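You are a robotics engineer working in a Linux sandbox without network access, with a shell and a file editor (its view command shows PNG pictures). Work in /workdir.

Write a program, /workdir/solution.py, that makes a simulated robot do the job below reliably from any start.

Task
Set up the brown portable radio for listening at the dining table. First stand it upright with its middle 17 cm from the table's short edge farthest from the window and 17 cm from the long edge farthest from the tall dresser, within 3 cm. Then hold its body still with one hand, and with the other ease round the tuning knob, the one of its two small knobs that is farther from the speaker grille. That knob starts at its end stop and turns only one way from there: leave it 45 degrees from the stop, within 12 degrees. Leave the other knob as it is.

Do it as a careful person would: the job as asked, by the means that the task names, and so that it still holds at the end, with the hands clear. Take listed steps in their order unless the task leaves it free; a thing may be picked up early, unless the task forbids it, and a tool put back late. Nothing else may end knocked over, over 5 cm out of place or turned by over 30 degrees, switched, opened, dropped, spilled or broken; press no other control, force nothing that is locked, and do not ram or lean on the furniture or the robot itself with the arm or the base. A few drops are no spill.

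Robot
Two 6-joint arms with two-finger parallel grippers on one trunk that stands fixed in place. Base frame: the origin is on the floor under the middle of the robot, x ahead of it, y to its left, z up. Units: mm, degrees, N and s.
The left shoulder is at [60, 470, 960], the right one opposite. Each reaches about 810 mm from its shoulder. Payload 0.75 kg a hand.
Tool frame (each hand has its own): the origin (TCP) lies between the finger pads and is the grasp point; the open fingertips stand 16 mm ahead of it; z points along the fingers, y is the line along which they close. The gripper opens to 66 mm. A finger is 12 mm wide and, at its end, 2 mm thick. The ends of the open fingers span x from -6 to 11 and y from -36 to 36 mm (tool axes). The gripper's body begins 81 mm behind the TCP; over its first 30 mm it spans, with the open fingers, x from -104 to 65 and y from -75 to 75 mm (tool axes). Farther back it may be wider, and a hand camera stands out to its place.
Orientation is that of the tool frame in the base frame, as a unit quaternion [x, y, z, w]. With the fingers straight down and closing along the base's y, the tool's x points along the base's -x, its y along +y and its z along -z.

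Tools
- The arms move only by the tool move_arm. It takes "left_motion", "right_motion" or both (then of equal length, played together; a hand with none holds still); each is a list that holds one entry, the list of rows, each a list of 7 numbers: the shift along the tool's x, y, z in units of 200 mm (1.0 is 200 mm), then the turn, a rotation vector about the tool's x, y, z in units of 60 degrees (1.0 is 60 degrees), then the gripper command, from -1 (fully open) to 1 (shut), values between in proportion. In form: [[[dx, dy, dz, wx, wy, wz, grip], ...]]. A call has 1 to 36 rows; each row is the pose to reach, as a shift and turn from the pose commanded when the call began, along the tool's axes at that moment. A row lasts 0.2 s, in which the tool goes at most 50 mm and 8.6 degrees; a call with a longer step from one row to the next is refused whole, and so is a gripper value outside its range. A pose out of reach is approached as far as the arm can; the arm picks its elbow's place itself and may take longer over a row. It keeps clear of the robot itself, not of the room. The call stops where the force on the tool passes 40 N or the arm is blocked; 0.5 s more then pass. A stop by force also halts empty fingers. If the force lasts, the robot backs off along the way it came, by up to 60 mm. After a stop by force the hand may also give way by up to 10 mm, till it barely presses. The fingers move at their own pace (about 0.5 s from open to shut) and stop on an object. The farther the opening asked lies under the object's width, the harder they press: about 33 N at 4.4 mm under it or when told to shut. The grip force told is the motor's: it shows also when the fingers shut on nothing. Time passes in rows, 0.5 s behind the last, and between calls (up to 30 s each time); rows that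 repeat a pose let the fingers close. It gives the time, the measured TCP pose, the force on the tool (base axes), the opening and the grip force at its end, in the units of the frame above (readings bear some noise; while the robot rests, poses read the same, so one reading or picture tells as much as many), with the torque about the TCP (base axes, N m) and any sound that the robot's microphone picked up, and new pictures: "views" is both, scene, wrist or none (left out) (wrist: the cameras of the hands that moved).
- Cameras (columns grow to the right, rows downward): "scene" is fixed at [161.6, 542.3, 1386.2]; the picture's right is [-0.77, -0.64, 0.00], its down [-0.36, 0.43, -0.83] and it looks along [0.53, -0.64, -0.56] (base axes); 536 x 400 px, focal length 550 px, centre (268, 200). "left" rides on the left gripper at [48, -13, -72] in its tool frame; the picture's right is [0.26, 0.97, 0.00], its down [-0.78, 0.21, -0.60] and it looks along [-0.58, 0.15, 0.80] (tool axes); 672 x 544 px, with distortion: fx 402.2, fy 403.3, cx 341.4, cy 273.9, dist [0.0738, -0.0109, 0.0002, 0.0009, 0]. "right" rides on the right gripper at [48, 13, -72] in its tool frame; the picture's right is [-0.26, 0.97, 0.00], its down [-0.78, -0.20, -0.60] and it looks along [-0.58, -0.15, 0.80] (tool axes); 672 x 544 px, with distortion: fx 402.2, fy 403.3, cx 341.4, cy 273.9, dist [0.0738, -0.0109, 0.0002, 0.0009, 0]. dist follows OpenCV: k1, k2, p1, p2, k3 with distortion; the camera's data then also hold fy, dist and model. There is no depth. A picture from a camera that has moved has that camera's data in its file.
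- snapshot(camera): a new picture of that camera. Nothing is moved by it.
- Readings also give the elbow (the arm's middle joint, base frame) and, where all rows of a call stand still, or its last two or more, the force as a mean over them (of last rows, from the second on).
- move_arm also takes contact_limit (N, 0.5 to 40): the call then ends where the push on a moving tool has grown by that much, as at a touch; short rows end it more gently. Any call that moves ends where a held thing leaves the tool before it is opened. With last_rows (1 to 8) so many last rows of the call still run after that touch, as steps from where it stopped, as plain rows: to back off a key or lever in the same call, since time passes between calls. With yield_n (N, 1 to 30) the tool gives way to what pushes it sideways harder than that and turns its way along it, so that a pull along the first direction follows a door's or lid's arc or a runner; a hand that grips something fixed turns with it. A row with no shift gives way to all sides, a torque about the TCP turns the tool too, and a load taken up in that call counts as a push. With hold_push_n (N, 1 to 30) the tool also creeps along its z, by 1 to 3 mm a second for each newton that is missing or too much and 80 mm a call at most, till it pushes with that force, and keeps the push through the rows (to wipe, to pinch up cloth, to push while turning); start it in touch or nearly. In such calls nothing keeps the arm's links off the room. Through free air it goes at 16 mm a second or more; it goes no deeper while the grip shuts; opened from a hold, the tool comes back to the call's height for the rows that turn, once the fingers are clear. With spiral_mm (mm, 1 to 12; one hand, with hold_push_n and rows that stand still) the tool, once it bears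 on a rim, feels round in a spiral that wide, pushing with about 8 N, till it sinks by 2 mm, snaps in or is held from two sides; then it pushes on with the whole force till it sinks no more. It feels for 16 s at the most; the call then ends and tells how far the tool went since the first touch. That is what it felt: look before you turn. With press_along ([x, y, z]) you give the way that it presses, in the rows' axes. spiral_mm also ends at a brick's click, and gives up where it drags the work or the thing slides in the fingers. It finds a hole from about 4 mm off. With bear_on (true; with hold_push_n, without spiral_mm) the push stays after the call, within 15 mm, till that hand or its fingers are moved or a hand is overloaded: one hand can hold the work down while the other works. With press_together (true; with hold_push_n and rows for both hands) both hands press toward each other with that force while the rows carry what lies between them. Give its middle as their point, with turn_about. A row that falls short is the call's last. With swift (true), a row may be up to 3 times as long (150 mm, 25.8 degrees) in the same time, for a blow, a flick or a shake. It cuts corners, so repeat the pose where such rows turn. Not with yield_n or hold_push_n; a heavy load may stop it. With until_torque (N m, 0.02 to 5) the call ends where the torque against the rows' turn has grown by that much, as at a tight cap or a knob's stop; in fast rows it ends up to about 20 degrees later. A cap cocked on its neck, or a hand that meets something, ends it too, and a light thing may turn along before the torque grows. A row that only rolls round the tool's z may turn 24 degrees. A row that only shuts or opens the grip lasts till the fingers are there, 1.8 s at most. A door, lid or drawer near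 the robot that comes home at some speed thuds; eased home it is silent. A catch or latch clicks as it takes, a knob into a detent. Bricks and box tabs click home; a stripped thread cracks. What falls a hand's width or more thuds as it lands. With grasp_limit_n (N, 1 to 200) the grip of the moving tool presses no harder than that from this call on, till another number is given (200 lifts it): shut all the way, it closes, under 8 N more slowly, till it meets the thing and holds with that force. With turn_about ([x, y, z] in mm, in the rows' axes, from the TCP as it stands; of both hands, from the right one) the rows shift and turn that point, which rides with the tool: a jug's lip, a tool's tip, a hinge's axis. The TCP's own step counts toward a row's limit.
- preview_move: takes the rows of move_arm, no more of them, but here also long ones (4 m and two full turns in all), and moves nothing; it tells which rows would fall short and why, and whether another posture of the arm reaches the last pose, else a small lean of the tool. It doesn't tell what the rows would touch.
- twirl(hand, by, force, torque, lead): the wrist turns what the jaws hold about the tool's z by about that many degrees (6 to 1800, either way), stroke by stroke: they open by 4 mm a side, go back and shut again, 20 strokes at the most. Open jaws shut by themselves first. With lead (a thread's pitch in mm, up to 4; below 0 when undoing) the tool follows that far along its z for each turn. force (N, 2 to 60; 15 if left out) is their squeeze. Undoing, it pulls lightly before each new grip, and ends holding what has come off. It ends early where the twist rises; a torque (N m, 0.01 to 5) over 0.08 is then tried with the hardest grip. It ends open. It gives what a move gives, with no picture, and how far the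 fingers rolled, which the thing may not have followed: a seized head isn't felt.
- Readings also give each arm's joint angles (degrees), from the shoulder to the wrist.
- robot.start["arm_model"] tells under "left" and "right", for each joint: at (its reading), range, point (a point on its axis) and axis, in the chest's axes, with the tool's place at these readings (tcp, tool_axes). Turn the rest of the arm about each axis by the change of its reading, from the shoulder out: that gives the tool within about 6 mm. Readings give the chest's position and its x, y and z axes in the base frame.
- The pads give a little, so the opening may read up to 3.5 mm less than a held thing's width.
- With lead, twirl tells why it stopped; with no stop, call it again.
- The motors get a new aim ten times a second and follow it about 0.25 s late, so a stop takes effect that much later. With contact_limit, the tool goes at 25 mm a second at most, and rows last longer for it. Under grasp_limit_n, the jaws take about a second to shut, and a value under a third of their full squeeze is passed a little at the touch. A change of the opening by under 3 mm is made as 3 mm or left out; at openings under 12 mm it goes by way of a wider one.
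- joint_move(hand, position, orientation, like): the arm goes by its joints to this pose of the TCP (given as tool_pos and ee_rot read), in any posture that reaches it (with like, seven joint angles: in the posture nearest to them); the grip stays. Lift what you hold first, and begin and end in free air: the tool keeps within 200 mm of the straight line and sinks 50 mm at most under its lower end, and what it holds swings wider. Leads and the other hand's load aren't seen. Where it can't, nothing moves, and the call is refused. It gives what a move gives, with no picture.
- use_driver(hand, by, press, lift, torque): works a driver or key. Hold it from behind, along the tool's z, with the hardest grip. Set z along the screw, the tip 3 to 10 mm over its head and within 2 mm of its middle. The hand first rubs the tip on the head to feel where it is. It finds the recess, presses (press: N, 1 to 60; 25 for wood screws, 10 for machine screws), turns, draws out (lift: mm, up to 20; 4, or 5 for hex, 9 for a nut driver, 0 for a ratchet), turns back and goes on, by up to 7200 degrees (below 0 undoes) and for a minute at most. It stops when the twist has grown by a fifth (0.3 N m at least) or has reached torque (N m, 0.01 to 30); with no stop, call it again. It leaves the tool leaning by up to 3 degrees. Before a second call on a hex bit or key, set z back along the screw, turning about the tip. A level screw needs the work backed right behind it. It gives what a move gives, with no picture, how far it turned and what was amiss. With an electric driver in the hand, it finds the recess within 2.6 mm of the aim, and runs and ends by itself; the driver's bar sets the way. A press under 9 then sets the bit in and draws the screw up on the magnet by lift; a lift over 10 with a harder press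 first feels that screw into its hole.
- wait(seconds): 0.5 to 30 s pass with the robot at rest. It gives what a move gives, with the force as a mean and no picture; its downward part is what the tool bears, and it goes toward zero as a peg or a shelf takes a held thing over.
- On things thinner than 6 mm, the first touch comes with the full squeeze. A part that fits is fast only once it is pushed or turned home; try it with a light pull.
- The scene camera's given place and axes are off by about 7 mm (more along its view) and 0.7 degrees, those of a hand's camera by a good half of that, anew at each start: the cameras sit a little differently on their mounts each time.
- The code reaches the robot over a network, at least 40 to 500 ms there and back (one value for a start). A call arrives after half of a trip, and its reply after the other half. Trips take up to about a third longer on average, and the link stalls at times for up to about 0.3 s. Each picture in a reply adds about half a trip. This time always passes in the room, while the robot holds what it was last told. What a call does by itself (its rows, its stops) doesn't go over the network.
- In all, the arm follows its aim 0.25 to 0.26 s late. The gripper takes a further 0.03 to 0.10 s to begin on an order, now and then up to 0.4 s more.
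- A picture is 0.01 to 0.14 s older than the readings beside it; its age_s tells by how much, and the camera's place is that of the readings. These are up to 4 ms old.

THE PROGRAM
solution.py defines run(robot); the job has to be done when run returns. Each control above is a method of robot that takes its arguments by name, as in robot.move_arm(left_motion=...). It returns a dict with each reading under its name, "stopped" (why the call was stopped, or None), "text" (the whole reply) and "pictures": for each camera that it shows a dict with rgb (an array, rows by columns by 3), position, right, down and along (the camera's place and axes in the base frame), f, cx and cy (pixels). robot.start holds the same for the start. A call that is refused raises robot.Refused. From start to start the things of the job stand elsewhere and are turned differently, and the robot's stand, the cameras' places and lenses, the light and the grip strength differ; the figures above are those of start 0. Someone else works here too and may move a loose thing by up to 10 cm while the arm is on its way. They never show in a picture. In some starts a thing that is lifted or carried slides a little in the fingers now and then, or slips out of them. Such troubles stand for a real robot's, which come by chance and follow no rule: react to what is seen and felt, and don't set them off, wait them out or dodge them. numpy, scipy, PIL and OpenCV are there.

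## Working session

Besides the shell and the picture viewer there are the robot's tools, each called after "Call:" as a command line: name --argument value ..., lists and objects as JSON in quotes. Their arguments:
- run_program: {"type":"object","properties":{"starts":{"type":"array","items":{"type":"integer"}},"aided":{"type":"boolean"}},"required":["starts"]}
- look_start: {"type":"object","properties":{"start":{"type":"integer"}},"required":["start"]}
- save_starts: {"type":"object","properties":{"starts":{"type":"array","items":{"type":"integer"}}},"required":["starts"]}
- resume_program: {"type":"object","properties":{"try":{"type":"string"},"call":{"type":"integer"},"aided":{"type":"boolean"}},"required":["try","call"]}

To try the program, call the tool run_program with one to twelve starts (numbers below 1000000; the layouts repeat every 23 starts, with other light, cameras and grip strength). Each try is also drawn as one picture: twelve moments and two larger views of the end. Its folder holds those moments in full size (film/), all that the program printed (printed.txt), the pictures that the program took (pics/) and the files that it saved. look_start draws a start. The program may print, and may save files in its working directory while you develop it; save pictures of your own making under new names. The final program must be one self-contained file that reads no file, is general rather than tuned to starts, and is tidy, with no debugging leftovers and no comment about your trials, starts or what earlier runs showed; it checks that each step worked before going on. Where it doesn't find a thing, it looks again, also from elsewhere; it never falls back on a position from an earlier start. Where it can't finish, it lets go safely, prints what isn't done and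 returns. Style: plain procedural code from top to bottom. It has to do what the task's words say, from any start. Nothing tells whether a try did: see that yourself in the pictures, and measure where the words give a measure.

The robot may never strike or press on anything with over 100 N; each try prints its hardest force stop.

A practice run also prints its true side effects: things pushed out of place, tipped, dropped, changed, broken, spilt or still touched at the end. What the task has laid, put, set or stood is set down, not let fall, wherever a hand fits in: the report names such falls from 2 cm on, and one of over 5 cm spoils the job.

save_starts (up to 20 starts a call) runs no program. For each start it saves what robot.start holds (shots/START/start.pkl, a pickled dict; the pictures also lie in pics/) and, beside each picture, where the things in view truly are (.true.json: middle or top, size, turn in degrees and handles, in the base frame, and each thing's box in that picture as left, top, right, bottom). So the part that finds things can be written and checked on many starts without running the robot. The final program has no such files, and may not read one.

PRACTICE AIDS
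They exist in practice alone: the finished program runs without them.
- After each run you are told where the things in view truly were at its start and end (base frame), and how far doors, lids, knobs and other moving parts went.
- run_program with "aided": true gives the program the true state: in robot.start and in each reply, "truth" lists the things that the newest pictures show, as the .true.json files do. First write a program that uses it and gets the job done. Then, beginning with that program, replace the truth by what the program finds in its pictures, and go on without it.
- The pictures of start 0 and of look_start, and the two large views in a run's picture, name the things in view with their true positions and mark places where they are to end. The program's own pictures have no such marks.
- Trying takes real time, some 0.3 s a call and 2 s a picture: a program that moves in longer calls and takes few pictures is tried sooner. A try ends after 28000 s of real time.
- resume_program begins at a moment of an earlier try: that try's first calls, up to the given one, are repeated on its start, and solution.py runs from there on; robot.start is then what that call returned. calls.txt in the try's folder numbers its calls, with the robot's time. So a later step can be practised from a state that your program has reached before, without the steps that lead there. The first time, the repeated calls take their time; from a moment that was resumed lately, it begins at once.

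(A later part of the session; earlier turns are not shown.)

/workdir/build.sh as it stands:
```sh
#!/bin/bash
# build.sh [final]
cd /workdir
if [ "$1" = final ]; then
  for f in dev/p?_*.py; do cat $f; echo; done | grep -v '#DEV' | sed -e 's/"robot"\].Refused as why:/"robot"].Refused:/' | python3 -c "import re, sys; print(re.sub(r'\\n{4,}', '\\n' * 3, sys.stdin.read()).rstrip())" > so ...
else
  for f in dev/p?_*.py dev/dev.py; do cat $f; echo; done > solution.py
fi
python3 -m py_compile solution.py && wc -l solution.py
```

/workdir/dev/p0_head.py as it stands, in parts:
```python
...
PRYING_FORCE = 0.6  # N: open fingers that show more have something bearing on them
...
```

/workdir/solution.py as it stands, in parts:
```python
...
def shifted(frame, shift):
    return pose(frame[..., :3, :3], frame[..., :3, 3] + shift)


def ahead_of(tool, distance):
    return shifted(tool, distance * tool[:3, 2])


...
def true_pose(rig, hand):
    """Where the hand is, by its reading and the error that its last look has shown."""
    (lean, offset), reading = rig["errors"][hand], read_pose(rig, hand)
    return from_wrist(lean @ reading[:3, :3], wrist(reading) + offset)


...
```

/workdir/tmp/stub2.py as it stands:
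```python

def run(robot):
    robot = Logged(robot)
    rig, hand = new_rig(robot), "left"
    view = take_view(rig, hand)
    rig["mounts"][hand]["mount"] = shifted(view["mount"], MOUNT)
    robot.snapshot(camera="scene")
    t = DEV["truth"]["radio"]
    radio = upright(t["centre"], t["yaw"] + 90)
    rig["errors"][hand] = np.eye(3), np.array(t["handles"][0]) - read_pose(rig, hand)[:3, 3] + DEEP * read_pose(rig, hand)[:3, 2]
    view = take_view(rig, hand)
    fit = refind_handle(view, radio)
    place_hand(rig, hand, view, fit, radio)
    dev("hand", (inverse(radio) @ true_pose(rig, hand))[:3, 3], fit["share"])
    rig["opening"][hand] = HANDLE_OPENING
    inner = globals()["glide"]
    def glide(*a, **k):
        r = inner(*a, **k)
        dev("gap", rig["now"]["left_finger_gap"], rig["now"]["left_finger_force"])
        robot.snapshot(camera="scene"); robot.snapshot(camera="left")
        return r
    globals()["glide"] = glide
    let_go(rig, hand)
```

```bash
cd /workdir && cat dev/p4_place.py dev/p5_knob.py dev/p6_run.py dev/dev.py
```

```text
# ---------------------------------------------------------------- surveying the table

def lookout_pose(hand, lookout):
    ahead, aside, height, inward, raised = lookout
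    axes = turn(Z, -inward * SIDE[hand]) @ turn(Y, -raised) @ FINGERS_DOWN
    return pose(axes, [ahead, aside * SIDE[hand], height])


def locate(views, fits):
    """The radio's pose that best agrees with all cameras, or None if they disagree.

    A hand's camera may point some degrees amiss, so its view is trusted only close to it.
    """
    def misses(guess):
        result = []
        for camera, fit in fits.items():
            seen, given = upright(guess, guess[2]) @ fit["camera"], views[camera]["camera"]
            share, turn_spread = (1.0, 1.3) if camera == "scene" else (0.3, 3.0)
            trusted = np.r_[share * middle(inverse(fit["camera"])), 1]
            result += [*((seen - given) @ trusted)[:2] / 12,
                       rotation_vector(seen[:3, :3] @ given[:3, :3].T)[2] / turn_spread]
        return result

    first = level(next(iter(fits.values()))["radio"])
    best = least_squares(misses, [*first[:2, 3], bearing(first[:3, 0])])
    dev("locate", best.fun)  #DEV
    return upright(best.x, best.x[2]) if np.abs(best.fun).max() < 4 else None


def find_goal(sightings, radio):
    """The place at the right distance from the table's two edges, or None if they are not clear."""
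    corner = find_corner([(view, radio @ fit["camera"]) for view, fit in sightings], radio)
    return None if corner is None else (corner @ [FROM_EDGES, FROM_EDGES, 0, 1])[:2]


def look_round(rig, last_goal):
    """Finds the radio and where it is to stand, from one pair of lookouts after the other.

    The table's edges may show from different lookouts. It stays put, so the goal has to agree
    with the last look, which also serves if they show from none.
    """
    rig["errors"], rig["opening"] = dict.fromkeys(HANDS, NO_ERROR), dict.fromkeys(HANDS, WIDE_OPEN)
    sightings = []
    for number, lookout in enumerate(2 * LOOKOUTS):
        glide(rig, {hand: lookout_pose(hand, lookout) for hand in HANDS})
        views = {camera: take_view(rig, camera, far=True) for camera in ("scene",) + HANDS}
        fits = {camera: search_radio(view, 1.0 if camera == "scene" else 3.5)
                for camera, view in views.items()}
        for camera in fits: dev_fit("search", camera, views[camera], fits[camera], np.eye(4))  #DEV
        fits = {camera: fit for camera, fit in fits.items() if fit["sure"]}
        radio = locate(views, fits) if any(hand in fits for hand in HANDS) else None
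        if radio is None:
            continue
        rig["watchers"] = {camera: radio @ fit["camera"] for camera, fit in fits.items()}
        usable = HANDS if set(HANDS) <= set(fits) else fits
        sightings = sightings[-4:] + [(views[camera], fits[camera]) for camera in usable]
        goal = find_goal(sightings, radio)
        leeway = 50 + 12 * number
        if last_goal is not None and (goal is None or np.linalg.norm(goal - last_goal) > leeway):
            dev("goal refused", goal)  #DEV
            goal = last_goal if number >= len(LOOKOUTS) else None
        if goal is not None:
            for hand in set(HANDS) & set(fits):
                place_hand(rig, hand, views[hand], fits[hand], radio)
            dev("survey", radio[:2, 3], bearing(radio[:3, 0]), "goal", goal, "off", radio[:2, 3] - goal)  #DEV
            return radio, goal
    raise GiveUp("the radio and the table's corner were not both found")


def watch(rig, busy, radio):
    """The radio's pose as a camera that has stood still sees it, or None if none sees it.

    One picture tells distances poorly, so the radio is taken to be at its expected height.
    """
    for camera in sorted(set(rig["watchers"]) - {busy}):
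        view = take_view(rig, camera)
        view["camera"] = rig["watchers"][camera]
        fit = refind_radio(view, radio)
        if not fit["sure"]:
            fit = search_radio(view, 1.0)
        dev_fit("watch", camera, view, fit, radio)  #DEV
        if fit["sure"]:
            seen, expected = middle(fit["radio"]), middle(radio)
            ray = seen - view["camera"][:3, 3]
            return shifted(fit["radio"], ray * (expected[2] - seen[2]) / ray[2])
    return None


def has_moved(rig, busy, radio):
    seen = watch(rig, busy, radio)
    return seen is not None and np.any(np.greater(apart(level(seen), radio), (9, 5)))


def hangs_askew(rig, busy, radio):
    seen = watch(rig, busy, radio)
    return seen is not None and seen[2, 2] < np.cos(np.radians(8))


# ---------------------------------------------------------------- taking the radio by its handle

def handle_grip(hand, forward, sideways):
    """The tool's pose on the middle of the handle, leaning in from the front and from the side.

    Slanted fingers bear nearer their tips, so they keep back a little for the radio to hang level.
    """
    side = SIDE[hand]
    axes = turn(Y, -forward) @ turn(X, -sideways * side) @ turn(Z, -90 * side) @ FINGERS_DOWN
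    on_handle = HANDLE_Z * Z + np.multiply.outer(KEEP_BACK[hand] * sideways * side, Y)
    return pose(axes, on_handle - axes @ HANDLE_IN_FINGERS)


def looking_pose(rig, hand, radio, grip):
    """An easy pose, turned little from the grip, in which the hand's camera sees the radio's front."""
    mount, choices = rig["mounts"][hand]["mount"], []
    ray = grip[:3, :3] @ mount[:3, :3] @ unit(np.array([0, -0.25, 1]))
    for aside, farther in grid(np.arange(5, 66, 5), [0, 50, 100]):
        eye = turn(Z, -aside * SIDE[hand]) @ [-230 - farther, 0, 340]
        wanted = unit([-43, -10, 100] - eye)
        axes = turn(unit(np.cross(ray, wanted)), np.degrees(np.arccos(ray @ wanted))) @ grip[:3, :3]
        tool = radio @ pose(axes, eye - axes @ mount[:3, 3])
        if wanted[0] > 0.2:
            choices.append((strain(hand, tool) + abs(aside - 35) + farther / 4, aside, farther, tool))
    dev("looking", min(choices)[:3])  #DEV
    return min(choices)[-1]


def reach_handle(rig, hand, radio, grip):
    """Takes a close look at the radio and brings the open fingers round its handle.

    Gives False, with the hand clear of it, if the radio is no longer where it was.
    """
    reach(rig, {hand: looking_pose(rig, hand, radio, grip)}, within=25)
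    if not sight_radio(rig, hand, radio, far=True):
        return False
    hover = ahead_of(radio @ grip, -45)
    if reach(rig, {hand: shifted(hover, 30 * Z)}, within=25):
        sight_handle(rig, hand, radio)
        rig["opening"][hand] = HANDLE_OPENING
        if (reach(rig, {hand: hover}, 0.5, 4) and not has_moved(rig, hand, radio)
                and reach(rig, {hand: shifted(radio @ grip, 1.5 * Z)}, 0.3, 2.5, 3)
                and not has_moved(rig, hand, radio)):
            pass  #DEV
            return True
    let_go(rig, hand)
    return False


def let_go(rig, hand):
    """Takes the strain out of the arm, so that the hand does not jump, then opens and draws back.

    If the handle hangs on a slanted finger and pries it open, the hand goes down again first.
    """
    if rig["opening"][hand] < HANDLE_OPENING:
        bear(rig, hand, np.zeros(3))
        set_opening(rig, hand, HANDLE_OPENING)
    drawn_back = 0
    for _ in range(9):
        tool = true_pose(rig, hand)
        if rig["now"][hand + "_finger_force"] > PRYING_FORCE:
            tool[2, 3], drawn_back = TABLE_Z + HANDLE_Z - 5, 0
            glide(rig, {hand: ahead_of(tool, -5)}, 0.2)
        elif drawn_back < 55:
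            glide(rig, {hand: ahead_of(tool, -28)}, 0.3)
            drawn_back += 28
    glide(rig, {hand: shifted(true_pose(rig, hand), [-30, 0, 60])})


# ---------------------------------------------------------------- carrying the radio

def swing_costs(starts, ends):
    """What it costs to carry the radio from each start to each end, by hand and grip.

    Under the radio's weight the shoulder cannot draw the arm in, so the wrist has to keep its
    distance from the shoulder: the radio comes nearer by turning round the wrist.
    """
    costs = []
    for hand in HANDS:
        tools = [poses[:, None] @ handle_grip(hand, *GRIP_LEANS.T) for poses in (starts, ends)]
        radii = [np.linalg.norm((wrist(t) - SHOULDER[hand])[..., :2], axis=-1) for t in tools]
        costs.append(np.maximum(strain(hand, tools[0])[:, None], strain(hand, tools[1]))
                     + 4 * np.abs(radii[0][:, None] - radii[1]) + np.abs(GRIP_LEANS) @ [0.5, 0.5])
    return np.stack(costs, 2)


def plan_carry(radio, goal):
    """The hand, its grip and where it sets the radio down: at the goal, or else on the way."""
    ends = upright(goal, FINAL_YAWS)
    liking = 0.7 * np.abs(FINAL_YAWS - 22) + [tuning_strain(end) for end in ends]
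    costs = swing_costs(radio[None], ends)[0] + liking[:, None, None]
    if costs.min() > 125:
        ways = grid(np.arange(-20, 101, 20), np.arange(-100, 101, 20), np.arange(-20, 51, 10))
        ways = ways[np.abs(ways[:, 1]) < ways[:, 0] + 21]
        halts = upright(goal + ways[:, :2], ways[:, 2])
        onward = (swing_costs(halts, ends).min((2, 3)) + liking).min(1)
        first = swing_costs(radio[None], halts)[0] + onward[:, None, None]
        if first.min() < costs.min():
            ends, costs = halts, first
    end, hand, grip = np.unravel_index(np.argmin(costs), costs.shape)
    dev("plan", costs.min(), HANDS[hand], GRIP_LEANS[grip], ends[end][:2, 3], bearing(ends[end][:3, 0]))  #DEV
    if costs.min() > 450:
        raise GiveUp("the radio's handle is out of reach")
    return HANDS[hand], handle_grip(HANDS[hand], *GRIP_LEANS[grip]), ends[end]


def holds_handle(rig, hand):
    return 4 < rig["now"][hand + "_finger_gap"] < 18


def lower_radio(rig, hand, held):
    """Lowers the radio in short steps until it touches the table or all but does."""
    if not holds_handle(rig, hand):
        rig["now"] = rig["robot"].wait(seconds=0.5)
    for _ in range(7):
        above = true_pose(rig, hand)[2, 3] - held[2, 3]
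        if above < 3 or arm_torques(rig, hand)[2] > 0.4 or not holds_handle(rig, hand):
            return
        if hoist(rig, hand, shifted(held, (above - 4) * Z), HOLDING_TORQUE - 1):
            return


def carry_radio(rig, radio, goal):
    """Takes the radio by its handle, low over the table, toward the goal.

    If it slips, hangs askew or touches the table on the way, it is set down where it is.
    """
    hand, grip, end = plan_carry(radio, goal)
    if not reach_handle(rig, hand, radio, grip):
        return
    set_opening(rig, hand, 0.0)
    grip = inverse(radio) @ true_pose(rig, hand)
    legs = int(np.max(np.divide(apart(radio, end), (25, 8)))) + 1
    stations = [(0, 4), (0, 10), (0, LIFT - 3)] + [(leg / legs, LIFT) for leg in range(legs + 1)]
    place = radio
    for share, height in stations:
        if not holds_handle(rig, hand):
            break
        place = between(radio, end, share)
        if hoist(rig, hand, shifted(place @ grip, height * Z)):
            break
        if share > 0 and (arm_torques(rig, hand)[2] > 0.8
                          or hangs_askew(rig, hand, true_pose(rig, hand) @ inverse(grip))):
            dev("askew")  #DEV
            break
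    lower_radio(rig, hand, place @ grip)
    let_go(rig, hand)

# ---------------------------------------------------------------- holding the radio

def holding_grip(radio):
    """The easiest grip in which the left hand holds the radio still, and its strain."""
    leans = np.arange(20, 51, 5)
    grips = shifted(handle_grip("left", 0, leans), HOLD_ASIDE * Y)
    strains = strain("left", radio @ grips) + leans / 2
    return grips[np.argmin(strains)], strains.min()


def tuning_strain(radio):
    """How awkward it is for the two arms to hold the radio and reach its knob where it stands."""
    elbow = arm_angles("right", radio @ knob_pose(0, 0))[2]
    yaw = bearing(radio[:3, 0])
    turned_away = max(yaw - bearing(radio[:3, 3] - SHOULDER["left"]) - 104, -8 - yaw, 0)
    return holding_grip(radio)[1] + max(58 - elbow, 0) ** 2 / 4 + 30 * turned_away


def hold_radio(rig, radio):
    """The left hand grips the handle and presses its fingertips on the body; tells if it does."""
    grip = holding_grip(radio)[0]
    if not reach_handle(rig, "left", radio, grip):
        return False
    set_opening(rig, "left", 17.0)
    pressing = radio @ ahead_of(grip, (HOLD_Z - grip[2, 3]) / grip[2, 2])
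    glide(rig, {"left": pressing}, 0.2)
    presses = bear(rig, "left", PRESSING_TORQUES)
    set_opening(rig, "left", 0.0)
    dev_look(rig, "scene")  #DEV
    dev("hold", true_pose(rig, "left")[:3, 3] - pressing[:3, 3], presses)  #DEV
    if presses and holds_handle(rig, "left") and apart(true_pose(rig, "left"), pressing)[0] < 18:
        return True
    let_go(rig, "left")
    return False


# ---------------------------------------------------------------- turning the knob

def knob_pose(roll, back):
    """The right hand, rolled about the tuning knob's axis and so far back from its grip on it."""
    axes = turn(X, roll) @ turn(Y, -64) @ FINGERS_DOWN
    return pose(axes, TUNING_KNOB + PINCH_ON_KNOB - back * X - axes @ KNOB_IN_FINGERS)


def pointer_angle(view, fit):
    """How far clockwise from upright the tuning knob's white mark stands, or None if it is unclear."""
    lines = grid(np.arange(-180, 180, 1.0), np.arange(-0.8, 0.81, 0.2))
    marks = grid([-0.4], [-2.4, -0.6, 0.6, 2.4], np.linspace(5.3, 10.8, 8))
    points = carry_points(pose(turn(X, lines[:, 0]), TUNING_KNOB), marks + lines[:, 1, None, None] * Y)
    pixels = project(view, fit["camera"], points.reshape(-1, 3)).reshape(len(lines), -1, 2)
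    light = sample(view["light"].mean(2), pixels).reshape(len(lines), 4, -1)
    ridge = (light[:, 1:3].min(1) - light[:, ::3].max(1)).mean(1)
    best = ridge > 0.93 * ridge.max()
    dev("pointer", ridge.max(), lines[np.argmax(ridge)])  #DEV
    if ridge.max() < 0.3:
        return None
    return np.degrees(np.angle(np.exp(1j * np.radians(lines[best, 0])).sum()))


def read_knob(rig, radio):
    """Looks at the tuning knob from a little way off and gives its mark's angle, or None."""
    for back in (65, 85, 50):
        reach(rig, {"right": radio @ knob_pose(0, back)}, 0.6, 6, 3)
        seen = sight_radio(rig, "right", radio)
        angle = pointer_angle(*seen) if seen else None
        if angle is not None:
            return angle
    return None


def above_knob(back, above):
    """The right hand held level before the radio, so that its wrist is well bent up."""
    return pose(turn(Y, -90) @ FINGERS_DOWN, TUNING_KNOB + [-back, 0, above])


def come_before_knob(rig, radio):
    """Brings the right hand before the radio with its wrist bent up; tells if it sees the radio."""
    places = ((100, 220), (70, 220), (130, 180))
    if not any(swing_to(rig, "right", radio @ above_knob(*place), -50) for place in places):
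        return False
    for back, above in ((130, 100), (130, 60), (100, 60)):
        if glide(rig, {"right": radio @ shifted(knob_pose(0, back), above * Z)}):
            break
        if sight_radio(rig, "right", radio, far=True):
            return True
    return False


def reach_knob(rig, radio, roll):
    """Brings the open fingers round the tuning knob; tells whether they got there.

    The other knob is close beside it, so the hand lines up before the knobs and goes in straight.
    """
    rig["opening"]["right"], seen = KNOB_OPENING, False
    for back in (45, 30):
        reach(rig, {"right": radio @ knob_pose(roll, back)}, 0.5, 2.5, 4)
        seen |= sight_radio(rig, "right", radio) is not None
    round_knob = radio @ knob_pose(roll, 0)
    if not seen or glide(rig, {"right": round_knob}, 0.25):
        return False
    return apart(true_pose(rig, "right"), round_knob)[0] < 4


def twist_knob(rig, radio, by):
    """Pinches the tuning knob, eases it round by that much and lets it go; tells if it had it."""
    pinched = False
    if reach_knob(rig, radio, -by / 2):
        dev_look(rig, "right")  #DEV
        pinched = abs(set_opening(rig, "right", 0.0) - 2 * KNOB_RADIUS) < 6
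        if pinched:
            axis = radio @ pose(np.eye(3), TUNING_KNOB)
            pinch = inverse(axis) @ true_pose(rig, "right")
            rolls = pose(turn(X, np.linspace(0, by, int(abs(by) / 2) + 2)[1:]), np.zeros(3))
            play(rig, {"right": axis @ rolls @ pinch}, until_torque=KNOB_TORQUE)
            dev_look(rig, "right", "scene")  #DEV
        set_opening(rig, "right", KNOB_OPENING)
    glide(rig, {"right": shifted(true_pose(rig, "right"), -35 * radio[:3, 0])}, 0.3)
    return pinched


def tune(rig, radio, knob):
    """Turns the tuning knob away from its stop; tells whether its mark shows the whole turn.

    knob keeps the mark's angle at the stop and the way that the knob turns. Clockwise is tried
    first, and the other way if the knob does not give.
    """
    pinched = False
    for attempts_left in range(5, -1, -1):
        angle = read_knob(rig, radio)
        if angle is None:
            return False
        turned = (angle - knob.setdefault("stop", angle) + 180) % 360 - 180
        dev("turned", turned)  #DEV
        if pinched and abs(turned) < 5:
            knob["way"] = -knob["way"]
        missing = knob["way"] * KNOB_TURN - turned
        if abs(missing) < 5 or not attempts_left or not holds_handle(rig, "left"):
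            return abs(missing) < 8
        pinched = twist_knob(rig, radio, np.clip(missing, -50, 50))


def leave_knob(rig, radio):
    """Takes the right hand back to its lookout, with its wrist as it was."""
    if rig["now"]["right_joint angles"][5] < 0:
        glide(rig, {"right": radio @ shifted(knob_pose(0, 130), 60 * Z)}, 0.6)
        glide(rig, {"right": radio @ above_knob(100, 220)})
        swing_to(rig, "right", lookout_pose("right", LOOKOUTS[0]), 90)

# ---------------------------------------------------------------- the job

def do_job(rig, done):
    """Looks and does the next step, until the radio stands at its place with its knob turned."""
    knob, goal = {"way": 1}, None
    for step in range(14):
        radio, goal = look_round(rig, goal)
        miss = np.linalg.norm(radio[:2, 3] - goal)
        done["placing"] = miss < (21 if done["tuning"] else 14 + step / 2)
        if all(done.values()):
            return miss
        if not done["placing"] or tuning_strain(radio) > 120:
            carry_radio(rig, radio, goal)
        elif hold_radio(rig, radio):
            done["tuning"] = come_before_knob(rig, radio) and tune(rig, radio, knob)
            leave_knob(rig, radio)
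            let_go(rig, "left")
    raise GiveUp("too many attempts have failed")


def run(robot):
    rig, done = new_rig(robot), {"placing": False, "tuning": False}
    try:
        for hand in HANDS:
            take_view(rig, hand, far=True)
        tools = {hand: true_pose(rig, hand) for hand in HANDS}
        glide(rig, {hand: shifted(tool, [-60, 0, 1100 - tool[2, 3]]) for hand, tool in tools.items()})
        miss = do_job(rig, done)
        print("Done: the radio stands %.0f mm from its place, with its tuning knob turned." % miss)
    except (GiveUp, robot.Refused) as why:
        left_undone = [step + " the radio" for step in done if not done[step]] or ["the last check"]
        print("Not done: %s, because %s" % (" and ".join(left_undone), why))
        for hand in ("right", "left"):
            if rig["opening"][hand] < HANDLE_OPENING:
                let_go(rig, hand)

# ---- development only
import pickle, sys
DEV = {"log": [], "text": open("notes.txt", "w"), "truth": {}, "calls": 0, "t": 0}
np.set_printoptions(precision=1, suppress=True, linewidth=250)


def dev(*things):
    out = [("%.2f" % t if isinstance(t, (float, np.floating)) else str(np.array(t, float)) if isinstance(t, tuple) else str(t)) for t in things]
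    print("[%d %.1f]" % (DEV["calls"], DEV["t"]), *out, file=DEV["text"], flush=True)


def dev_move(rig, paths):
    r = rig["now"]
    names = [f.f_code.co_name for f in (sys._getframe(k) for k in range(1, 5)) if f.f_code.co_name != "dev_move"]
    names = [n for n in names if n not in ("play", "glide")][:2]
    for hand, path in paths.items():
        tool = true_pose(rig, hand)
        dev(" ", "<".join(names), hand[0], "n=%d" % len(path), tool[:3, 3].round(), "err", tool[:3, 3] - path[-1][:3, 3],
            "%.1f" % apart(tool, path[-1])[1], "tau", arm_torques(rig, hand), "F%.0f" % np.linalg.norm(r[hand + "_ft_force"]), "lead", lead_of(rig, hand), "sag", rig["sags"][hand], "gap %.0f" % r[hand + "_finger_gap"],
            "q", np.delete(r[hand + "_joint angles"], 2).round().astype(int).tolist(), r["stopped"] or "",
            [l for l in r["text"].split("\n") if not l.startswith(("t:", "left_", "right_", "chest", "left joints", "right joints", "stops so far"))] or "")


def dev_fit(tag, cam, view, fit, radio, *more):
    seen = inverse(radio) @ fit["radio"]
    dev(tag, cam, "sure" if fit["sure"] else "UNSURE", fit["edges"], fit["share"], "seen off", carry_points(seen, 90 * Z[None])[0] - 90 * Z, rotation_vector(seen[:3, :3]), *more)
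    if DEV["log"]:
        DEV["log"][-1].update(fit={k: v for k, v in fit.items()}, mount=view.get("mount"), tag=tag, radio=radio, camera=view["camera"])


class Logged:
    def __init__(self, robot):
        self.robot, self.Refused, self.start = robot, robot.Refused, robot.start
        self.now = robot.start
        self.keep(robot.start, "start")

    def keep(self, r, name):
        DEV["t"] = r.get("t", DEV["t"])
        if "left_tool_pos" in r:
            self.now = r
        for t in r.get("truth") or []:
            DEV["truth"][t["name"]] = t
        if r.get("truth") and r.get("pictures"):
            T = {t["name"]: t for t in r["truth"]}
            if "radio" in T:
                dev("   truth", T["radio"]["centre"], T["radio"]["yaw"] + 90, T["radio"]["tilt"], T["radio"]["foot_top_z"][0], T["radio"]["handles"][0], [T[k]["now"] for k in ("radio tuning knob", "radio volume knob") if k in T])
        if r.get("pictures"):
            DEV["log"].append(dict(tag=name, call=DEV["calls"], r={k: v for k, v in self.now.items() if k != "pictures"}, pictures=r["pictures"], truth=dict(DEV["truth"])))
        return r

    def __getattr__(self, name):
        def call(**kw):
            DEV["calls"] += 1
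            return self.keep(getattr(self.robot, name)(**kw), name)
        return call


EXTRA_LOOKS = False


def dev_look(rig, *cams):
    for cam in cams if EXTRA_LOOKS else ():
        rig["robot"].snapshot(camera=cam)
        DEV["log"][-1]["tag"] = "dev"


def dev_top(rig, hand, radio, tag, view, *more):
    DEV["log"][-1].update(tag=tag, radio=radio, camera=view["camera"], mount=view["mount"], hand=hand)
    if tag == "grip":
        fit = refind_handle(view, radio)
        more = fit["edges"], fit["share"], (inverse(true_pose(rig, hand)) @ radio @ fit["camera"] @ inverse(view["mount"]))[:3, 3]
    dev("top", tag, hand, *more)


plain_run, plain_play = run, play


def play(rig, paths, push=None, **options):
    stopped = plain_play(rig, paths, push, **options)
    dev_move(rig, paths)
    return stopped


def run(robot):
    try:
        plain_run(Logged(robot))
    finally:
        pickle.dump(DEV["log"], open("log.pkl", "wb"))
```

```bash
cd /workdir && python3 - <<'E'
import re
p='dev/p4_place.py'
s=open(p).read()
old=s[s.index("    drawn_back = 0\n    for _ in range(9):"):s.index("    glide(rig, {hand: shifted(true_pose(rig, hand), [-30, 0, 60])})")]
new='''    steps_back = 0
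    for _ in range(10):
        tool = true_pose(rig, hand)
        if rig["now"][hand + "_finger_force"] > PRYING_FORCE:
            glide(rig, {hand: shifted(tool, -10 * Z)}, 0.2)
            steps_back = 0
        elif steps_back < 2:
            glide(rig, {hand: ahead_of(tool, -28)}, 0.3)
            steps_back += 1
'''
s=s.replace(old,new)
open(p,'w').write(s)
E
cat tmp/lg.py; ls runs | tail -40; ./build.sh; cat tmp/stub2.py >> solution.py; echo "MOUNT, DEEP = [-4.8,-1.9,-2.3], 0" >> solution.py
```

```text
import re,sys,glob,numpy as np
np.set_printoptions(precision=1,suppress=True,linewidth=200)
num=lambda s:np.array(s.split(),float)
for f in sorted(sum((glob.glob(a+'/notes.txt') for a in sys.argv[1:]),[])):
    M=[]
    for l in open(f):
        m=re.match(r'\[(\d+) .*?\]\s+(\S+) ([lr]) n=\d+ \[(.*?)\] err \[(.*?)\].*tau \[(.*?)\].*gap (\d+)',l)
        if m: M.append((m[2],int(m[1]),num(m[4]),num(m[6]),int(m[7]),num(m[5])))
        elif '] plan ' in l: M.append(('plan',' '.join(l.split()[4:8])))
    for i,m in enumerate(M):
        if m[0]=='plan': plan=m[1]
        if m[0]=='set_opening<carry_radio':
            j=next(k for k in range(i,len(M)) if M[k][0]=='set_opening<let_go'); h=max([k for k in range(i,j) if M[k][0].startswith('hoist')]+[i])
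            print(f[5:17],m[1],plan[:14],'| last hoist +%d'%(M[h][2][2]-m[2][2]),'tau',[float(M[k][3][2]) for k in range(max(h-3,i),h+1)],'bears',j-h-1,M[j-1][2]-M[h][2],'open +%d'%(M[j][2][2]-m[2][2]),'then',[(M[k][5].round().astype(int).tolist(),M[k][4]) for k in range(j+1,j+5) if 'let_go' in M[k][0]])
044_start416
044_start419
044_start420
044_start421
044_start422
044_start423
044_start424
044_start429
045_start430
045_start431
045_start432
045_start433
045_start434
045_start435
045_start436
045_start437
045_start438
045_start439
045_start440
045_start441
046_start442
046_start443
046_start444
046_start445
046_start446
046_start447
046_start448
046_start449
046_start450
046_start451
046_start452
046_start475
047_start448
048_start448
049_start448
050_start448
051_start448
052_start448
053_start414
054_start414
1319 solution.py
```

Call:
resume_program --try "040_start414" --call 39 --aided true

```text
start 414: the program ran to its end; ended at 81 s after 18 calls; force stops 0; side effects: none; picture: runs/055_start414/film.png
truly, at the start (base frame, mm): radio middle [600.0, 59.0, 856.0], turned -90.0 degrees; dining table top [1096.0, 318.0, 760.0], turned -135.0 degrees; radio tuning knob middle [548.0, -40.0, 816.0], turned to 0.0 degrees (shut 0.0, open 270.0); radio volume knob middle [548.0, 7.0, 816.0], turned to 0.0 degrees (shut 0.0, open 270.0)
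truly, at the end (base frame, mm): radio middle [439.0, 86.0, 856.0], turned -41.0 degrees; radio tuning knob middle [481.0, -18.0, 816.0], turned to 0.0 degrees (shut 0.0, open 270.0); radio volume knob middle [445.0, 13.0, 816.0], turned to 0.0 degrees (shut 0.0, open 270.0)
truly, parts that move: radio tuning knob turns from 0 (shut) to 270 (open) degrees: 0 at the start, 0 to 0 on the way, 0 at the end; radio volume knob turns from 0 (shut) to 270 (open) degrees: 0 at the start, 0 to 0 on the way, 0 at the end
```

```bash
cd /workdir && cat runs/055_start414/notes.txt | cut -c1-230
```

```text
[1 64.4]    truth [444.0, 81.0, 881.0] 49.00 1 782.00 [442.0, 80.0, 969.0] [0.0, 0.0]
[2 64.4]    truth [443.0, 79.0, 881.0] 49.00 1 782.00 [442.0, 80.0, 969.0] [0.0, 0.0]
[3 64.4]    truth [443.0, 79.0, 881.0] 49.00 1 782.00 [442.0, 80.0, 969.0] [0.0, 0.0]
[3 64.4] hand [  8.8   2.9 190.9] 0.67
[4 67.8]    l n=3 [445.  90. 926.] err [ -1.6   2.1 -15. ] 2.6 tau [ 0.9 -0.   1.3] F11 lead [ 0.2 -3.5  0.8] sag [-0.2 -3.4  0.5] gap 35 q [62, 44, 59, -54, 87, 16]  
[4 67.8] gap 34.60 1.50
[5 67.8]    truth [439.0, 86.0, 856.0] 49.00 0 760.00 [439.0, 86.0, 944.0] [0.0, 0.0]
[6 67.8]    truth [439.0, 86.0, 856.0] 49.00 0 760.00 [439.0, 86.0, 944.0] [0.0, 0.0]
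[7 70.5]    l n=3 [446.  90. 915.] err [ 1.3  0.3 -0.8] 0.3 tau [ 0.2 -2.1  1.9] F8 lead [ 0.1 -4.1  0.9] sag [-0.  -3.2  0.5] gap 34 q [62, 44, 60, -55, 86, 18]  
[7 70.5] gap 34.20 0.10
[8 70.5]    truth [439.0, 86.0, 856.0] 49.00 0 760.00 [439.0, 86.0, 944.0] [0.0, 0.0]
[9 70.5]    truth [439.0, 86.0, 856.0] 49.00 0 760.00 [439.0, 86.0, 944.0] [0.0, 0.0]
[10 73.7]    l n=5 [429.  76. 935.] err [ 1.6 -1.2  3.6] 0.9 tau [-0.5  3.2 -2.6] F10 lead [-0.1 -1.5  0.5] sag [ 0.1 -2.8  1.1] gap 34 q [64, 44, 56, -55, 90, 17]  
[10 73.7] gap 34.20 0.20
[11 73.7]    truth [439.0, 86.0, 856.0] 49.00 0 760.00 [439.0, 86.0, 944.0] [0.0, 0.0]
[12 73.7]    truth [439.0, 86.0, 856.0] 49.00 0 760.00 [439.0, 86.0, 944.0] [0.0, 0.0]
[13 76.9]    l n=5 [411.  64. 950.] err [ 0.9  1.  -0.7] 0.4 tau [-0.4 -1.9 -2.1] F28 lead [-0.2 -4.  -0.2] sag [-0.  -3.2  0.2] gap 34 q [67, 44, 54, -54, 93, 16]  
[13 76.9] gap 34.20 0.00
[14 76.9]    truth [439.0, 86.0, 856.0] 49.00 0 760.00 [439.0, 86.0, 944.0] [0.0, 0.0]
[15 76.9]    truth [439.0, 86.0, 856.0] 49.00 0 760.00 [439.0, 86.0, 944.0] [0.0, 0.0]
[16 79.8]    l n=4 [ 378.   63. 1008.] err [-3.5 -0.9 -2.1] 0.0 tau [-0.5  4.8 -2.9] F10 lead [ 0.2 -1.7 -0.8] sag [ 0.4 -3.7 -0.2] gap 34 q [70, 40, 51, -55, 100, 12]  
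[16 79.8] gap 34.20 0.00
[17 79.8]    truth [439.0, 86.0, 856.0] 49.00 0 760.00 [439.0, 86.0, 944.0] [0.0, 0.0]
[18 79.8]    truth [439.0, 86.0, 856.0] 49.00 0 760.00 [439.0, 86.0, 944.0] [0.0, 0.0]
```

View /workdir/runs/055_start414/film.png

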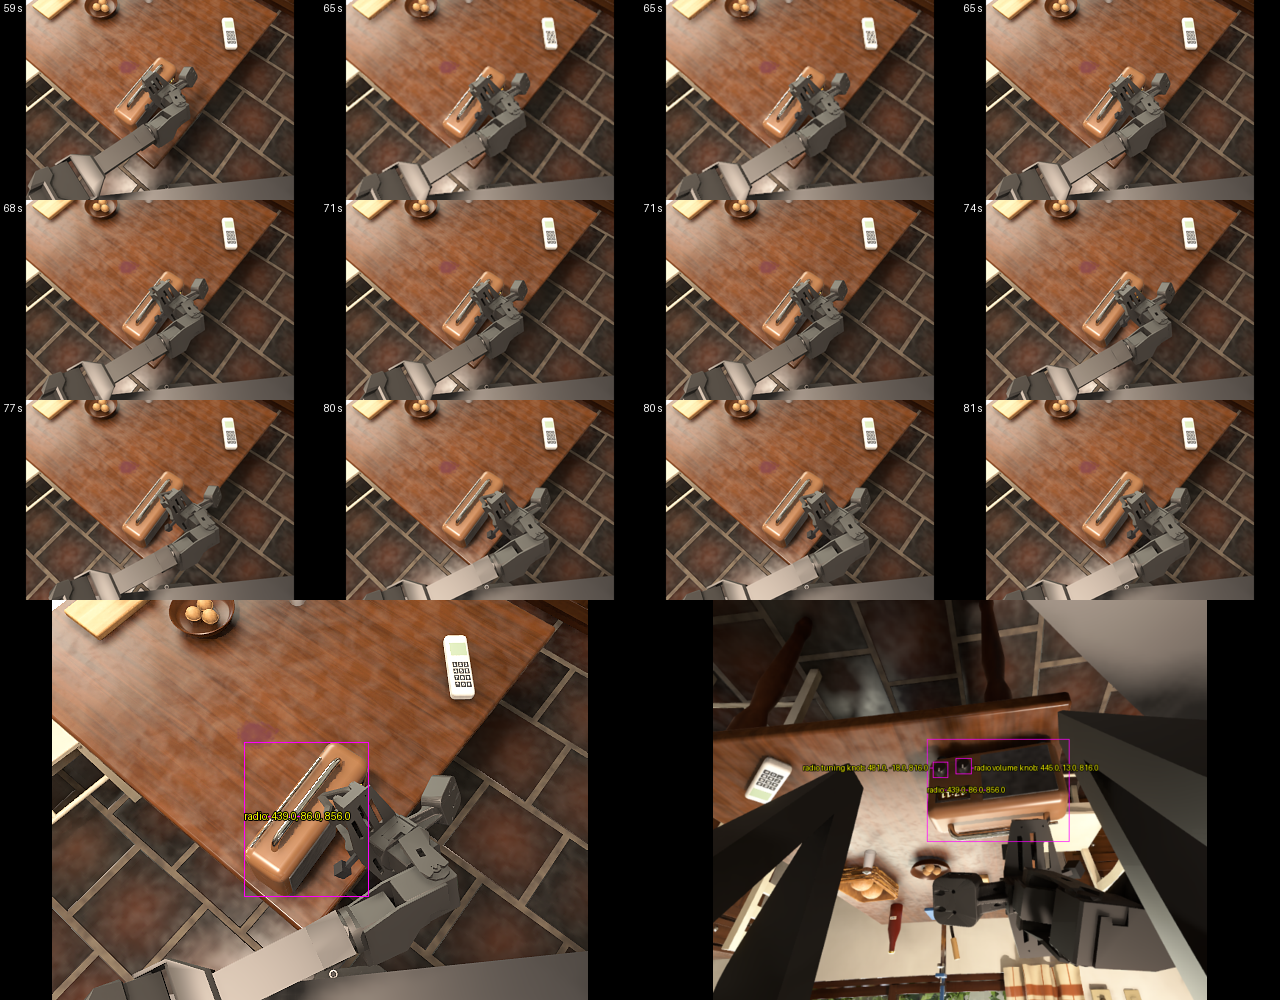

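Call:
resume_program --try "040_start414" --call 38 --aided true

```text
start 414: the program ran to its end; ended at 79 s after 18 calls; force stops 0; side effects: none; picture: runs/056_start414/film.png
truly, at the start (base frame, mm): radio middle [600.0, 59.0, 856.0], turned -90.0 degrees; dining table top [1096.0, 318.0, 760.0], turned -135.0 degrees; radio tuning knob middle [548.0, -40.0, 816.0], turned to 0.0 degrees (shut 0.0, open 270.0); radio volume knob middle [548.0, 7.0, 816.0], turned to 0.0 degrees (shut 0.0, open 270.0)
truly, at the end (base frame, mm): radio middle [461.0, 101.0, 856.0], turned -41.0 degrees; radio tuning knob middle [502.0, -3.0, 816.0], turned to 0.0 degrees (shut 0.0, open 270.0); radio volume knob middle [467.0, 28.0, 816.0], turned to 0.0 degrees (shut 0.0, open 270.0)
truly, parts that move: radio tuning knob turns from 0 (shut) to 270 (open) degrees: 0 at the start, 0 to 0 on the way, 0 at the end; radio volume knob turns from 0 (shut) to 270 (open) degrees: 0 at the start, 0 to 0 on the way, 0 at the end
```

```bash
cd /workdir && cat runs/056_start414/notes.txt | cut -c1-200; python3 tmp/lg.py 'runs/045_*' 'runs/046_*' | cut -c1-220
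```

```text
[1 61.8]    truth [480.0, 103.0, 856.0] 48.00 0 760.00 [480.0, 103.0, 944.0] [0.0, 0.0]
[2 61.8]    truth [480.0, 103.0, 856.0] 48.00 0 760.00 [480.0, 103.0, 944.0] [0.0, 0.0]
[3 61.8]    truth [480.0, 103.0, 856.0] 48.00 0 760.00 [480.0, 103.0, 944.0] [0.0, 0.0]
[3 61.8] hand [  2.5  -0.1 186. ] 0.62
[4 65.5]    l n=5 [467.  93. 963.] err [ 4.2 -0.2  0.4] 1.7 tau [-0.9  8.9 -6. ] F21 lead [-0.8  2.4  1.9] sag [-0.4 -1.3  3.2] gap 36 q [59, 42, 60, -54, 84, 17]  
[4 65.5] gap 35.60 4.90
[5 65.5]    truth [463.0, 93.0, 865.0] 49.00 1 767.00 [462.0, 93.0, 953.0] [0.0, 0.0]
[6 65.5]    truth [464.0, 94.0, 865.0] 49.00 1 767.00 [462.0, 93.0, 953.0] [0.0, 0.0]
[7 68.3]    l n=3 [466.  98. 949.] err [-0.6  4.5 -4. ] 1.5 tau [-0.  -2.6  2.2] F9 lead [-0.8 -2.1  2.3] sag [-0.8 -1.1  1.8] gap 34 q [59, 42, 62, -55, 83, 18]  
[7 68.3] gap 34.20 0.10
[8 68.3]    truth [461.0, 101.0, 856.0] 49.00 0 760.00 [461.0, 101.0, 944.0] [0.0, 0.0]
[9 68.3]    truth [461.0, 101.0, 856.0] 49.00 0 760.00 [461.0, 101.0, 944.0] [0.0, 0.0]
[10 71.4]    l n=5 [448.  84. 966.] err [ 1.2 -2.2 -0.2] 0.7 tau [ 0.2  4.6 -2.7] F9 lead [-0.8  0.8  1.5] sag [-0.9 -1.2  2.1] gap 34 q [62, 42, 60, -55, 86, 18]  
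[10 71.4] gap 34.20 0.00
[11 71.4]    truth [461.0, 101.0, 856.0] 49.00 0 760.00 [461.0, 101.0, 944.0] [0.0, 0.0]
[12 71.4]    truth [461.0, 101.0, 856.0] 49.00 0 760.00 [461.0, 101.0, 944.0] [0.0, 0.0]
[13 74.6]    l n=5 [428.  70. 984.] err [-1.5 -2.4  0.9] 0.3 tau [-0.4  3.9 -2.6] F9 lead [-0.7  1.2  2.4] sag [-0.6 -0.4  3. ] gap 34 q [64, 42, 57, -54, 90, 17]  
[13 74.6] gap 34.20 0.00
[14 74.6]    truth [461.0, 101.0, 856.0] 49.00 0 760.00 [461.0, 101.0, 944.0] [0.0, 0.0]
[15 74.6]    truth [461.0, 101.0, 856.0] 49.00 0 760.00 [461.0, 101.0, 944.0] [0.0, 0.0]
[16 77.6]    l n=4 [ 398.   68. 1043.] err [ 0.1 -1.4 -0.9] 0.7 tau [-0.5  4.2 -2.6] F9 lead [-0.8  1.4  2.7] sag [-0.5 -0.4  3.3] gap 34 q [67, 37, 53, -54, 97, 12]  
[16 77.6] gap 34.20 0.00
[17 77.6]    truth [461.0, 101.0, 856.0] 49.00 0 760.00 [461.0, 101.0, 944.0] [0.0, 0.0]
[18 77.6]    truth [461.0, 101.0, 856.0] 49.00 0 760.00 [461.0, 101.0, 944.0] [0.0, 0.0]
```

```bash
cd /workdir && ./build.sh; cat tmp/stub2.py >> solution.py; echo "MOUNT, DEEP = [1,-1.6,-6], 12" >> solution.py; python3 tmp/lg.py 'runs/044_*' 'runs/043_*' 'runs/040_*'| cut -c1-220
```

```text
1319 solution.py
040_start402 17 left [50 20] [ | last hoist +4 tau [-1.7, -1.8, -1.5, 0.5] bears 2 [ 1. -1.  0.] open +13 then [([3, -3, 4], 34), ([0, 0, 1], 34)]
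040_start403 18 left [35 35] [ | last hoist +33 tau [-1.9, -3.5, -6.1, 1.9] bears 2 [ 1. -1.  5.] open +38 then [([0, -2, 5], 34), ([2, 1, 1], 34)]
040_start403 43 left [35 35] [ | last hoist +6 tau [-1.1, -1.0, -0.1, 0.8] bears 3 [-9. -5. -3.] open +2 then [([-2, -3, 1], 34), ([-1, 0, -2], 34)]
040_start406 17 left [55 10] [ | last hoist +14 tau [-2.8, -0.1, 0.3, 0.4] bears 4 [ -2.  -2. -10.] open +4 then [([0, -3, 4], 34), ([-2, -2, 0], 34)]
040_start406 52 right [ 0 35] | last hoist +32 tau [-6.2, -4.6, -2.0, 0.8] bears 0 [0. 0. 0.] open +32 then [([0, 1, 2], 34), ([-3, 2, -1], 34)]
040_start406 75 right [ 0 35] | last hoist +0 tau [-1.3, -0.8, -0.9, -0.3] bears 1 [-1.  1.  0.] open +1 then [([1, 0, 2], 34), ([1, 1, 2], 34)]
040_start407 17 left [50 5] [4 | last hoist +4 tau [-1.6, 0.1, 0.1, 0.1] bears 1 [0. 0. 0.] open +4 then [([2, -1, 4], 34), ([0, 0, 2], 34)]
040_start408 17 left [45 15] [ | last hoist +1 tau [-1.0, -3.2, -0.8, -0.3] bears 2 [ 0.  0. -1.] open +2 then [([2, 0, 3], 34), ([-1, 2, 0], 34)]
040_start412 17 left [ 0 25] | last hoist +2 tau [-1.0, -0.8, -1.0, -0.2] bears 2 [-4. -3. -1.] open +1 then [([-3, -2, 3], 34), ([-3, -2, 0], 34)]
040_start413 17 left [40 5] [4 | last hoist +2 tau [-0.9, -1.3, -2.6, 0.5] bears 4 [ 4. -3. -2.] open +4 then [([4, -2, 4], 34), ([-2, -2, 1], 34)]
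040_start414 17 left [55 15] [ | last hoist +14 tau [-1.4, -3.3, 0.3, 0.5] bears 2 [ 1.  2. -4.] open +0 then [([4, -2, -3], 36), ([26, 0, -74], 36)]
040_start414 54 left [15 15] [ | last hoist +1 tau [-1.0, -0.8, -0.7, -0.8] bears 2 [-1. -1. -2.] open +-1 then [([0, 0, 4], 34), ([0, -1, 0], 34)]
040_start415 17 right [50 -5]  | last hoist +0 tau [-2.1, -1.6, -1.1, -0.9] bears 2 [1. 0. 0.] open +0 then [([-1, 2, 4], 34), ([0, -1, 0], 34)]
040_start416 17 right [45 30]  | last hoist +10 tau [0.2, -1.5, -0.6, 0.7] bears 4 [-3.  5. -6.] open +5 then [([0, 1, 1], 34), ([0, 0, 3], 34)]
040_start416 47 right [45 35]  | last hoist +8 tau [-1.9, -0.2, -0.3, 0.6] bears 2 [-6.  3. -3.] open +5 then [([1, 0, 5], 34), ([0, -1, 1], 34)]
040_start416 94 left [10 15] [ | last hoist +2 tau [-1.2, -0.7, -1.2, -1.1] bears 2 [-1.  1. -2.] open +0 then [([-2, 0, 1], 34), ([-1, 0, 2], 34)]
040_start417 17 left [ 0 35] | last hoist +3 tau [-1.2, -1.0, -1.7, -0.6] bears 1 [ 1. -1. -1.] open +3 then [([-1, 0, 3], 34), ([2, 2, 1], 34)]
040_start418 17 left [30 5] [4 | last hoist +-2 tau [-1.5, -1.1, -1.3, -0.4] bears 3 [ 3.  1. -2.] open +-4 then [([-1, 1, 2], 34), ([0, 0, 1], 34)]
044_start402 17 left [50 20] [ | last hoist +6 tau [-1.6, -1.5, -1.5, 0.1] bears 2 [ 0. -3.  2.] open +8 then [([1, -2, 5], 34), ([1, -1, 0], 34)]
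044_start406 17 left [60 10] [ | last hoist +1 tau [-0.8, -1.5, -0.7, -0.6] bears 2 [-2. -2.  0.] open +0 then [([0, -2, 4], 34), ([-4, -4, 0], 34)]
044_start406 55 right [ 0 35] | last hoist +1 tau [-0.8, -1.1, -0.3, 0.0] bears 2 [-1.  3. -1.] open +0 then [([1, 2, -1], 34), ([0, 0, 2], 34)]
044_start406 106 right [ 15 -10 | last hoist +26 tau [-2.7, -4.7, -2.6, 1.2] bears 0 [0. 0. 0.] open +27 then [([-2, 3, 1], 34), ([-2, 1, 0], 34)]
044_start406 136 right [10 20]  | last hoist +12 tau [-2.6, -2.1, -0.7, 0.5] bears 1 [0. 1. 0.] open +12 then [([-1, 0, 1], 34), ([0, -1, 1], 34)]
044_start407 17 left [50 5] [4 | last hoist +3 tau [-1.6, -1.6, -1.4, 0.5] bears 2 [0. 0. 0.] open +3 then [([1, 0, 2], 34), ([0, 0, 0], 34)]
044_start414 17 left [50 15] [ | last hoist +3 tau [-1.2, -1.3, -1.1, -0.0] bears 2 [ 1.  1. -2.] open +1 then [([4, 2, 3], 34), ([-1, 0, 1], 34)]
044_start416 18 right [40 35]  | last hoist +1 tau [-1.8, -1.1, -1.3, -0.1] bears 2 [-4.  2. -2.] open +-1 then [([0, 2, 2], 34), ([-4, 1, 0], 34)]
044_start419 17 right [50 10]  | last hoist +2 tau [-1.2, -0.9, -0.5, 0.3] bears 2 [-1.  1.  0.] open +2 then [([0, 3, 4], 34), ([-2, 0, 0], 34)]
044_start420 17 right [50 30]  | last hoist +1 tau [-1.0, -3.0, -1.0, -0.6] bears 2 [-4.  2. -2.] open +-2 then [([2, -2, -2], 34), ([-2, 0, -2], 34)]
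044_start420 56 left [25 25] [ | last hoist +2 tau [-0.9, -0.6, -1.1, -0.3] bears 2 [-1. -1. -2.] open +0 then [([1, -2, 3], 34), ([-1, 1, -1], 34)]
044_start421 18 left [45 15] [ | last hoist +2 tau [-2.3, -1.2, -0.9, 0.3] bears 1 [ 0.  0. -1.] open +2 then [([3, 0, 4], 34), ([-2, 0, -1], 34)]
044_start422 17 left [ 0 25] | last hoist +1 tau [-0.8, -1.0, -1.1, 0.3] bears 2 [ 2.  1. -1.] open +1 then [([0, -1, 3], 34), ([-1, 1, 0], 34)]
044_start423 17 right [50 5] [ | last hoist +4 tau [-1.8, -0.4, -0.7, 0.5] bears 2 [0. 1. 0.] open +4 then [([2, 5, 6], 34), ([0, -2, 0], 34)]
044_start424 17 left [30 10] [ | last hoist +0 tau [-2.7, -1.0, -1.2, 0.8] bears 1 [1. 0. 1.] open +1 then [([0, -1, 4], 34), ([0, -1, 1], 34)]
044_start424 64 left [25 5] [4 | last hoist +1 tau [-1.1, -1.0, -3.7, -1.4] bears 1 [ 1. -1.  0.] open +2 then [([0, -1, 4], 34), ([-2, -2, -2], 34)]
044_start429 18 left [55 10] [ | last hoist +2 tau [-1.2, -1.8, -1.4, -1.5] bears 2 [-2. -2. -2.] open +0 then [([0, 0, 5], 34), ([0, -1, -1], 34)]
044_start429 54 right [ 0 35] | last hoist +0 tau [-0.8, -3.3, -0.8, -0.8] bears 2 [-3.  2. -2.] open +-1 then [([-2, 1, 0], 34), ([2, -2, 0], 34)]
044_start429 106 right [ 0 20] | last hoist +5 tau [-2.6, -1.2, -0.2, 1.0] bears 2 [-1.  2. -1.] open +4 then [([1, 2, 0], 34), ([0, 0, 1], 34)]
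044_start429 137 right [10 -5]  | last hoist +1 tau [-0.8, -1.1, -1.3, -1.1] bears 1 [ 0.  0. -1.] open +0 then [([-1, -1, 0], 34), ([1, 0, 0], 34)]
044_start429 175 right [ 5 10] | last hoist +4 tau [-1.0, -0.5, -0.1, 1.1] bears 2 [-1.  2. -1.] open +3 then [([-1, 1, 1], 34), ([-2, 0, 3], 34)]
044_start429 237 right [ 15 -10 | last hoist +1 tau [-0.9, -0.9, -3.6, -0.8] bears 1 [ 1.  1. -1.] open +0 then [([1, 0, 0], 34), ([1, -2, -1], 34), ([-1, 2, 1], 34)]
044_start429 276 right [5 5] [ | last hoist +0 tau [-0.7, -1.1, -0.9, -0.1] bears 2 [ 0.  1. -1.] open +-1 then [([-1, 1, 2], 34), ([1, -1, 0], 34)]
```

Call:
resume_program --try "046_start448" --call 65 --aided true

```text
start 448: the program ran to its end; ended at 113 s after 15 calls; force stops 0; side effects: none; picture: runs/057_start448/film.png
truly, at the start (base frame, mm): radio middle [581.0, -3.0, 856.0], turned -90.0 degrees; dining table top [1096.0, 247.0, 760.0], turned -135.0 degrees; radio tuning knob middle [529.0, -102.0, 816.0], turned to 0.0 degrees (shut 0.0, open 270.0); radio volume knob middle [529.0, -55.0, 816.0], turned to 0.0 degrees (shut 0.0, open 270.0)
truly, at the end (base frame, mm): radio middle [483.0, 46.0, 856.0], turned -55.0 degrees; dining table top [1096.0, 247.0, 760.0], turned -135.0 degrees; radio tuning knob middle [497.0, -64.0, 816.0], turned to 0.0 degrees (shut 0.0, open 270.0); radio volume knob middle [471.0, -26.0, 816.0], turned to 0.0 degrees (shut 0.0, open 270.0)
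truly, parts that move: radio tuning knob turns from 0 (shut) to 270 (open) degrees: 0 at the start, 0 to 0 on the way, 0 at the end; radio volume knob turns from 0 (shut) to 270 (open) degrees: 0 at the start, 0 to 0 on the way, 0 at the end
```

```bash
cd /workdir && grep truth runs/057_start448/notes.txt | cut -c1-120 | uniq -f2; sed -i 's/if above < 3 or arm_torques(rig, hand)\[2\] > 0.4 or not/if above < 3 or arm_torques(rig, hand)[2] > 1.2 or not/' dev/p4_place.py && sed -i 's/"""Lowers the radio in short steps until it touches the table or all but does."""/"""Lowers the radio in short steps until the table bears it or all but does."""/' dev/p4_place.py && ./build.sh final && cp solution.py tmp/final_v5.py && rm -rf tmp/dev_v5 && cp -r dev tmp/dev_v5 && diff tmp/final_v4.py solution.py; grep -n -i -E 'dev|truth|open\(|pickle|start [0-9]|trial' solution.py; awk 'length>105' solution.py | wc -l; python3 -m pyflakes solution.py 2>&1 | head
```

```text
[1 102.2]    truth [483.0, 46.0, 856.0] 35.00 0 760.00 [483.0, 46.0, 944.0] [0.0, 0.0]
1202 solution.py
51a52
> PRYING_FORCE = 0.6  # N: open fingers that show more have something bearing on them
696c697
<     """Leans on what the hand touches with these torques; tells whether they were reached."""
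---
>     """Leans on what the hand touches by shoulder and elbow; tells if they reach these torques."""
698c699
<         push = rig["sags"][hand] + torques / STIFFNESS - lead_of(rig, hand)
---
>         push = (rig["sags"][hand] + torques / STIFFNESS - lead_of(rig, hand)) * [0, 1, 1]
927,933c928,944
<     """Takes the strain out of the arm, so that the hand does not jump, then opens and draws back."""
<     bear(rig, hand, np.zeros(3))
<     set_opening(rig, hand, HANDLE_OPENING)
<     bear(rig, hand, np.zeros(3))
<     clear = shifted(ahead_of(true_pose(rig, hand), -55), 4 * Z)
<     glide(rig, {hand: clear}, 0.4)
<     glide(rig, {hand: shifted(clear, [-30, 0, 60])})
---
>     """Takes the strain out of the arm, so that the hand does not jump, then opens and draws back.
> 
>     If the handle hangs on a slanted finger and pries it open, the hand goes down again first.
>     """
>     if rig["opening"][hand] < HANDLE_OPENING:
>         bear(rig, hand, np.zeros(3))
>         set_opening(rig, hand, HANDLE_OPENING)
>     steps_back = 0
>     for _ in range(10):
>         tool = true_pose(rig, hand)
>         if rig["now"][hand + "_finger_force"] > PRYING_FORCE:
>             glide(rig, {hand: shifted(tool, -10 * Z)}, 0.2)
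>             steps_back = 0
>         elif steps_back < 2:
>             glide(rig, {hand: ahead_of(tool, -28)}, 0.3)
>             steps_back += 1
>     glide(rig, {hand: shifted(true_pose(rig, hand), [-30, 0, 60])})
977c988
<     """Lowers the radio in short steps until it touches the table or all but does."""
---
>     """Lowers the radio in short steps until the table bears it or all but does."""
982c993
<         if above < 3 or arm_torques(rig, hand)[2] > 0.4 or not holds_handle(rig, hand):
---
>         if above < 3 or arm_torques(rig, hand)[2] > 1.2 or not holds_handle(rig, hand):
0
python3.13: No module named pyflakes
```

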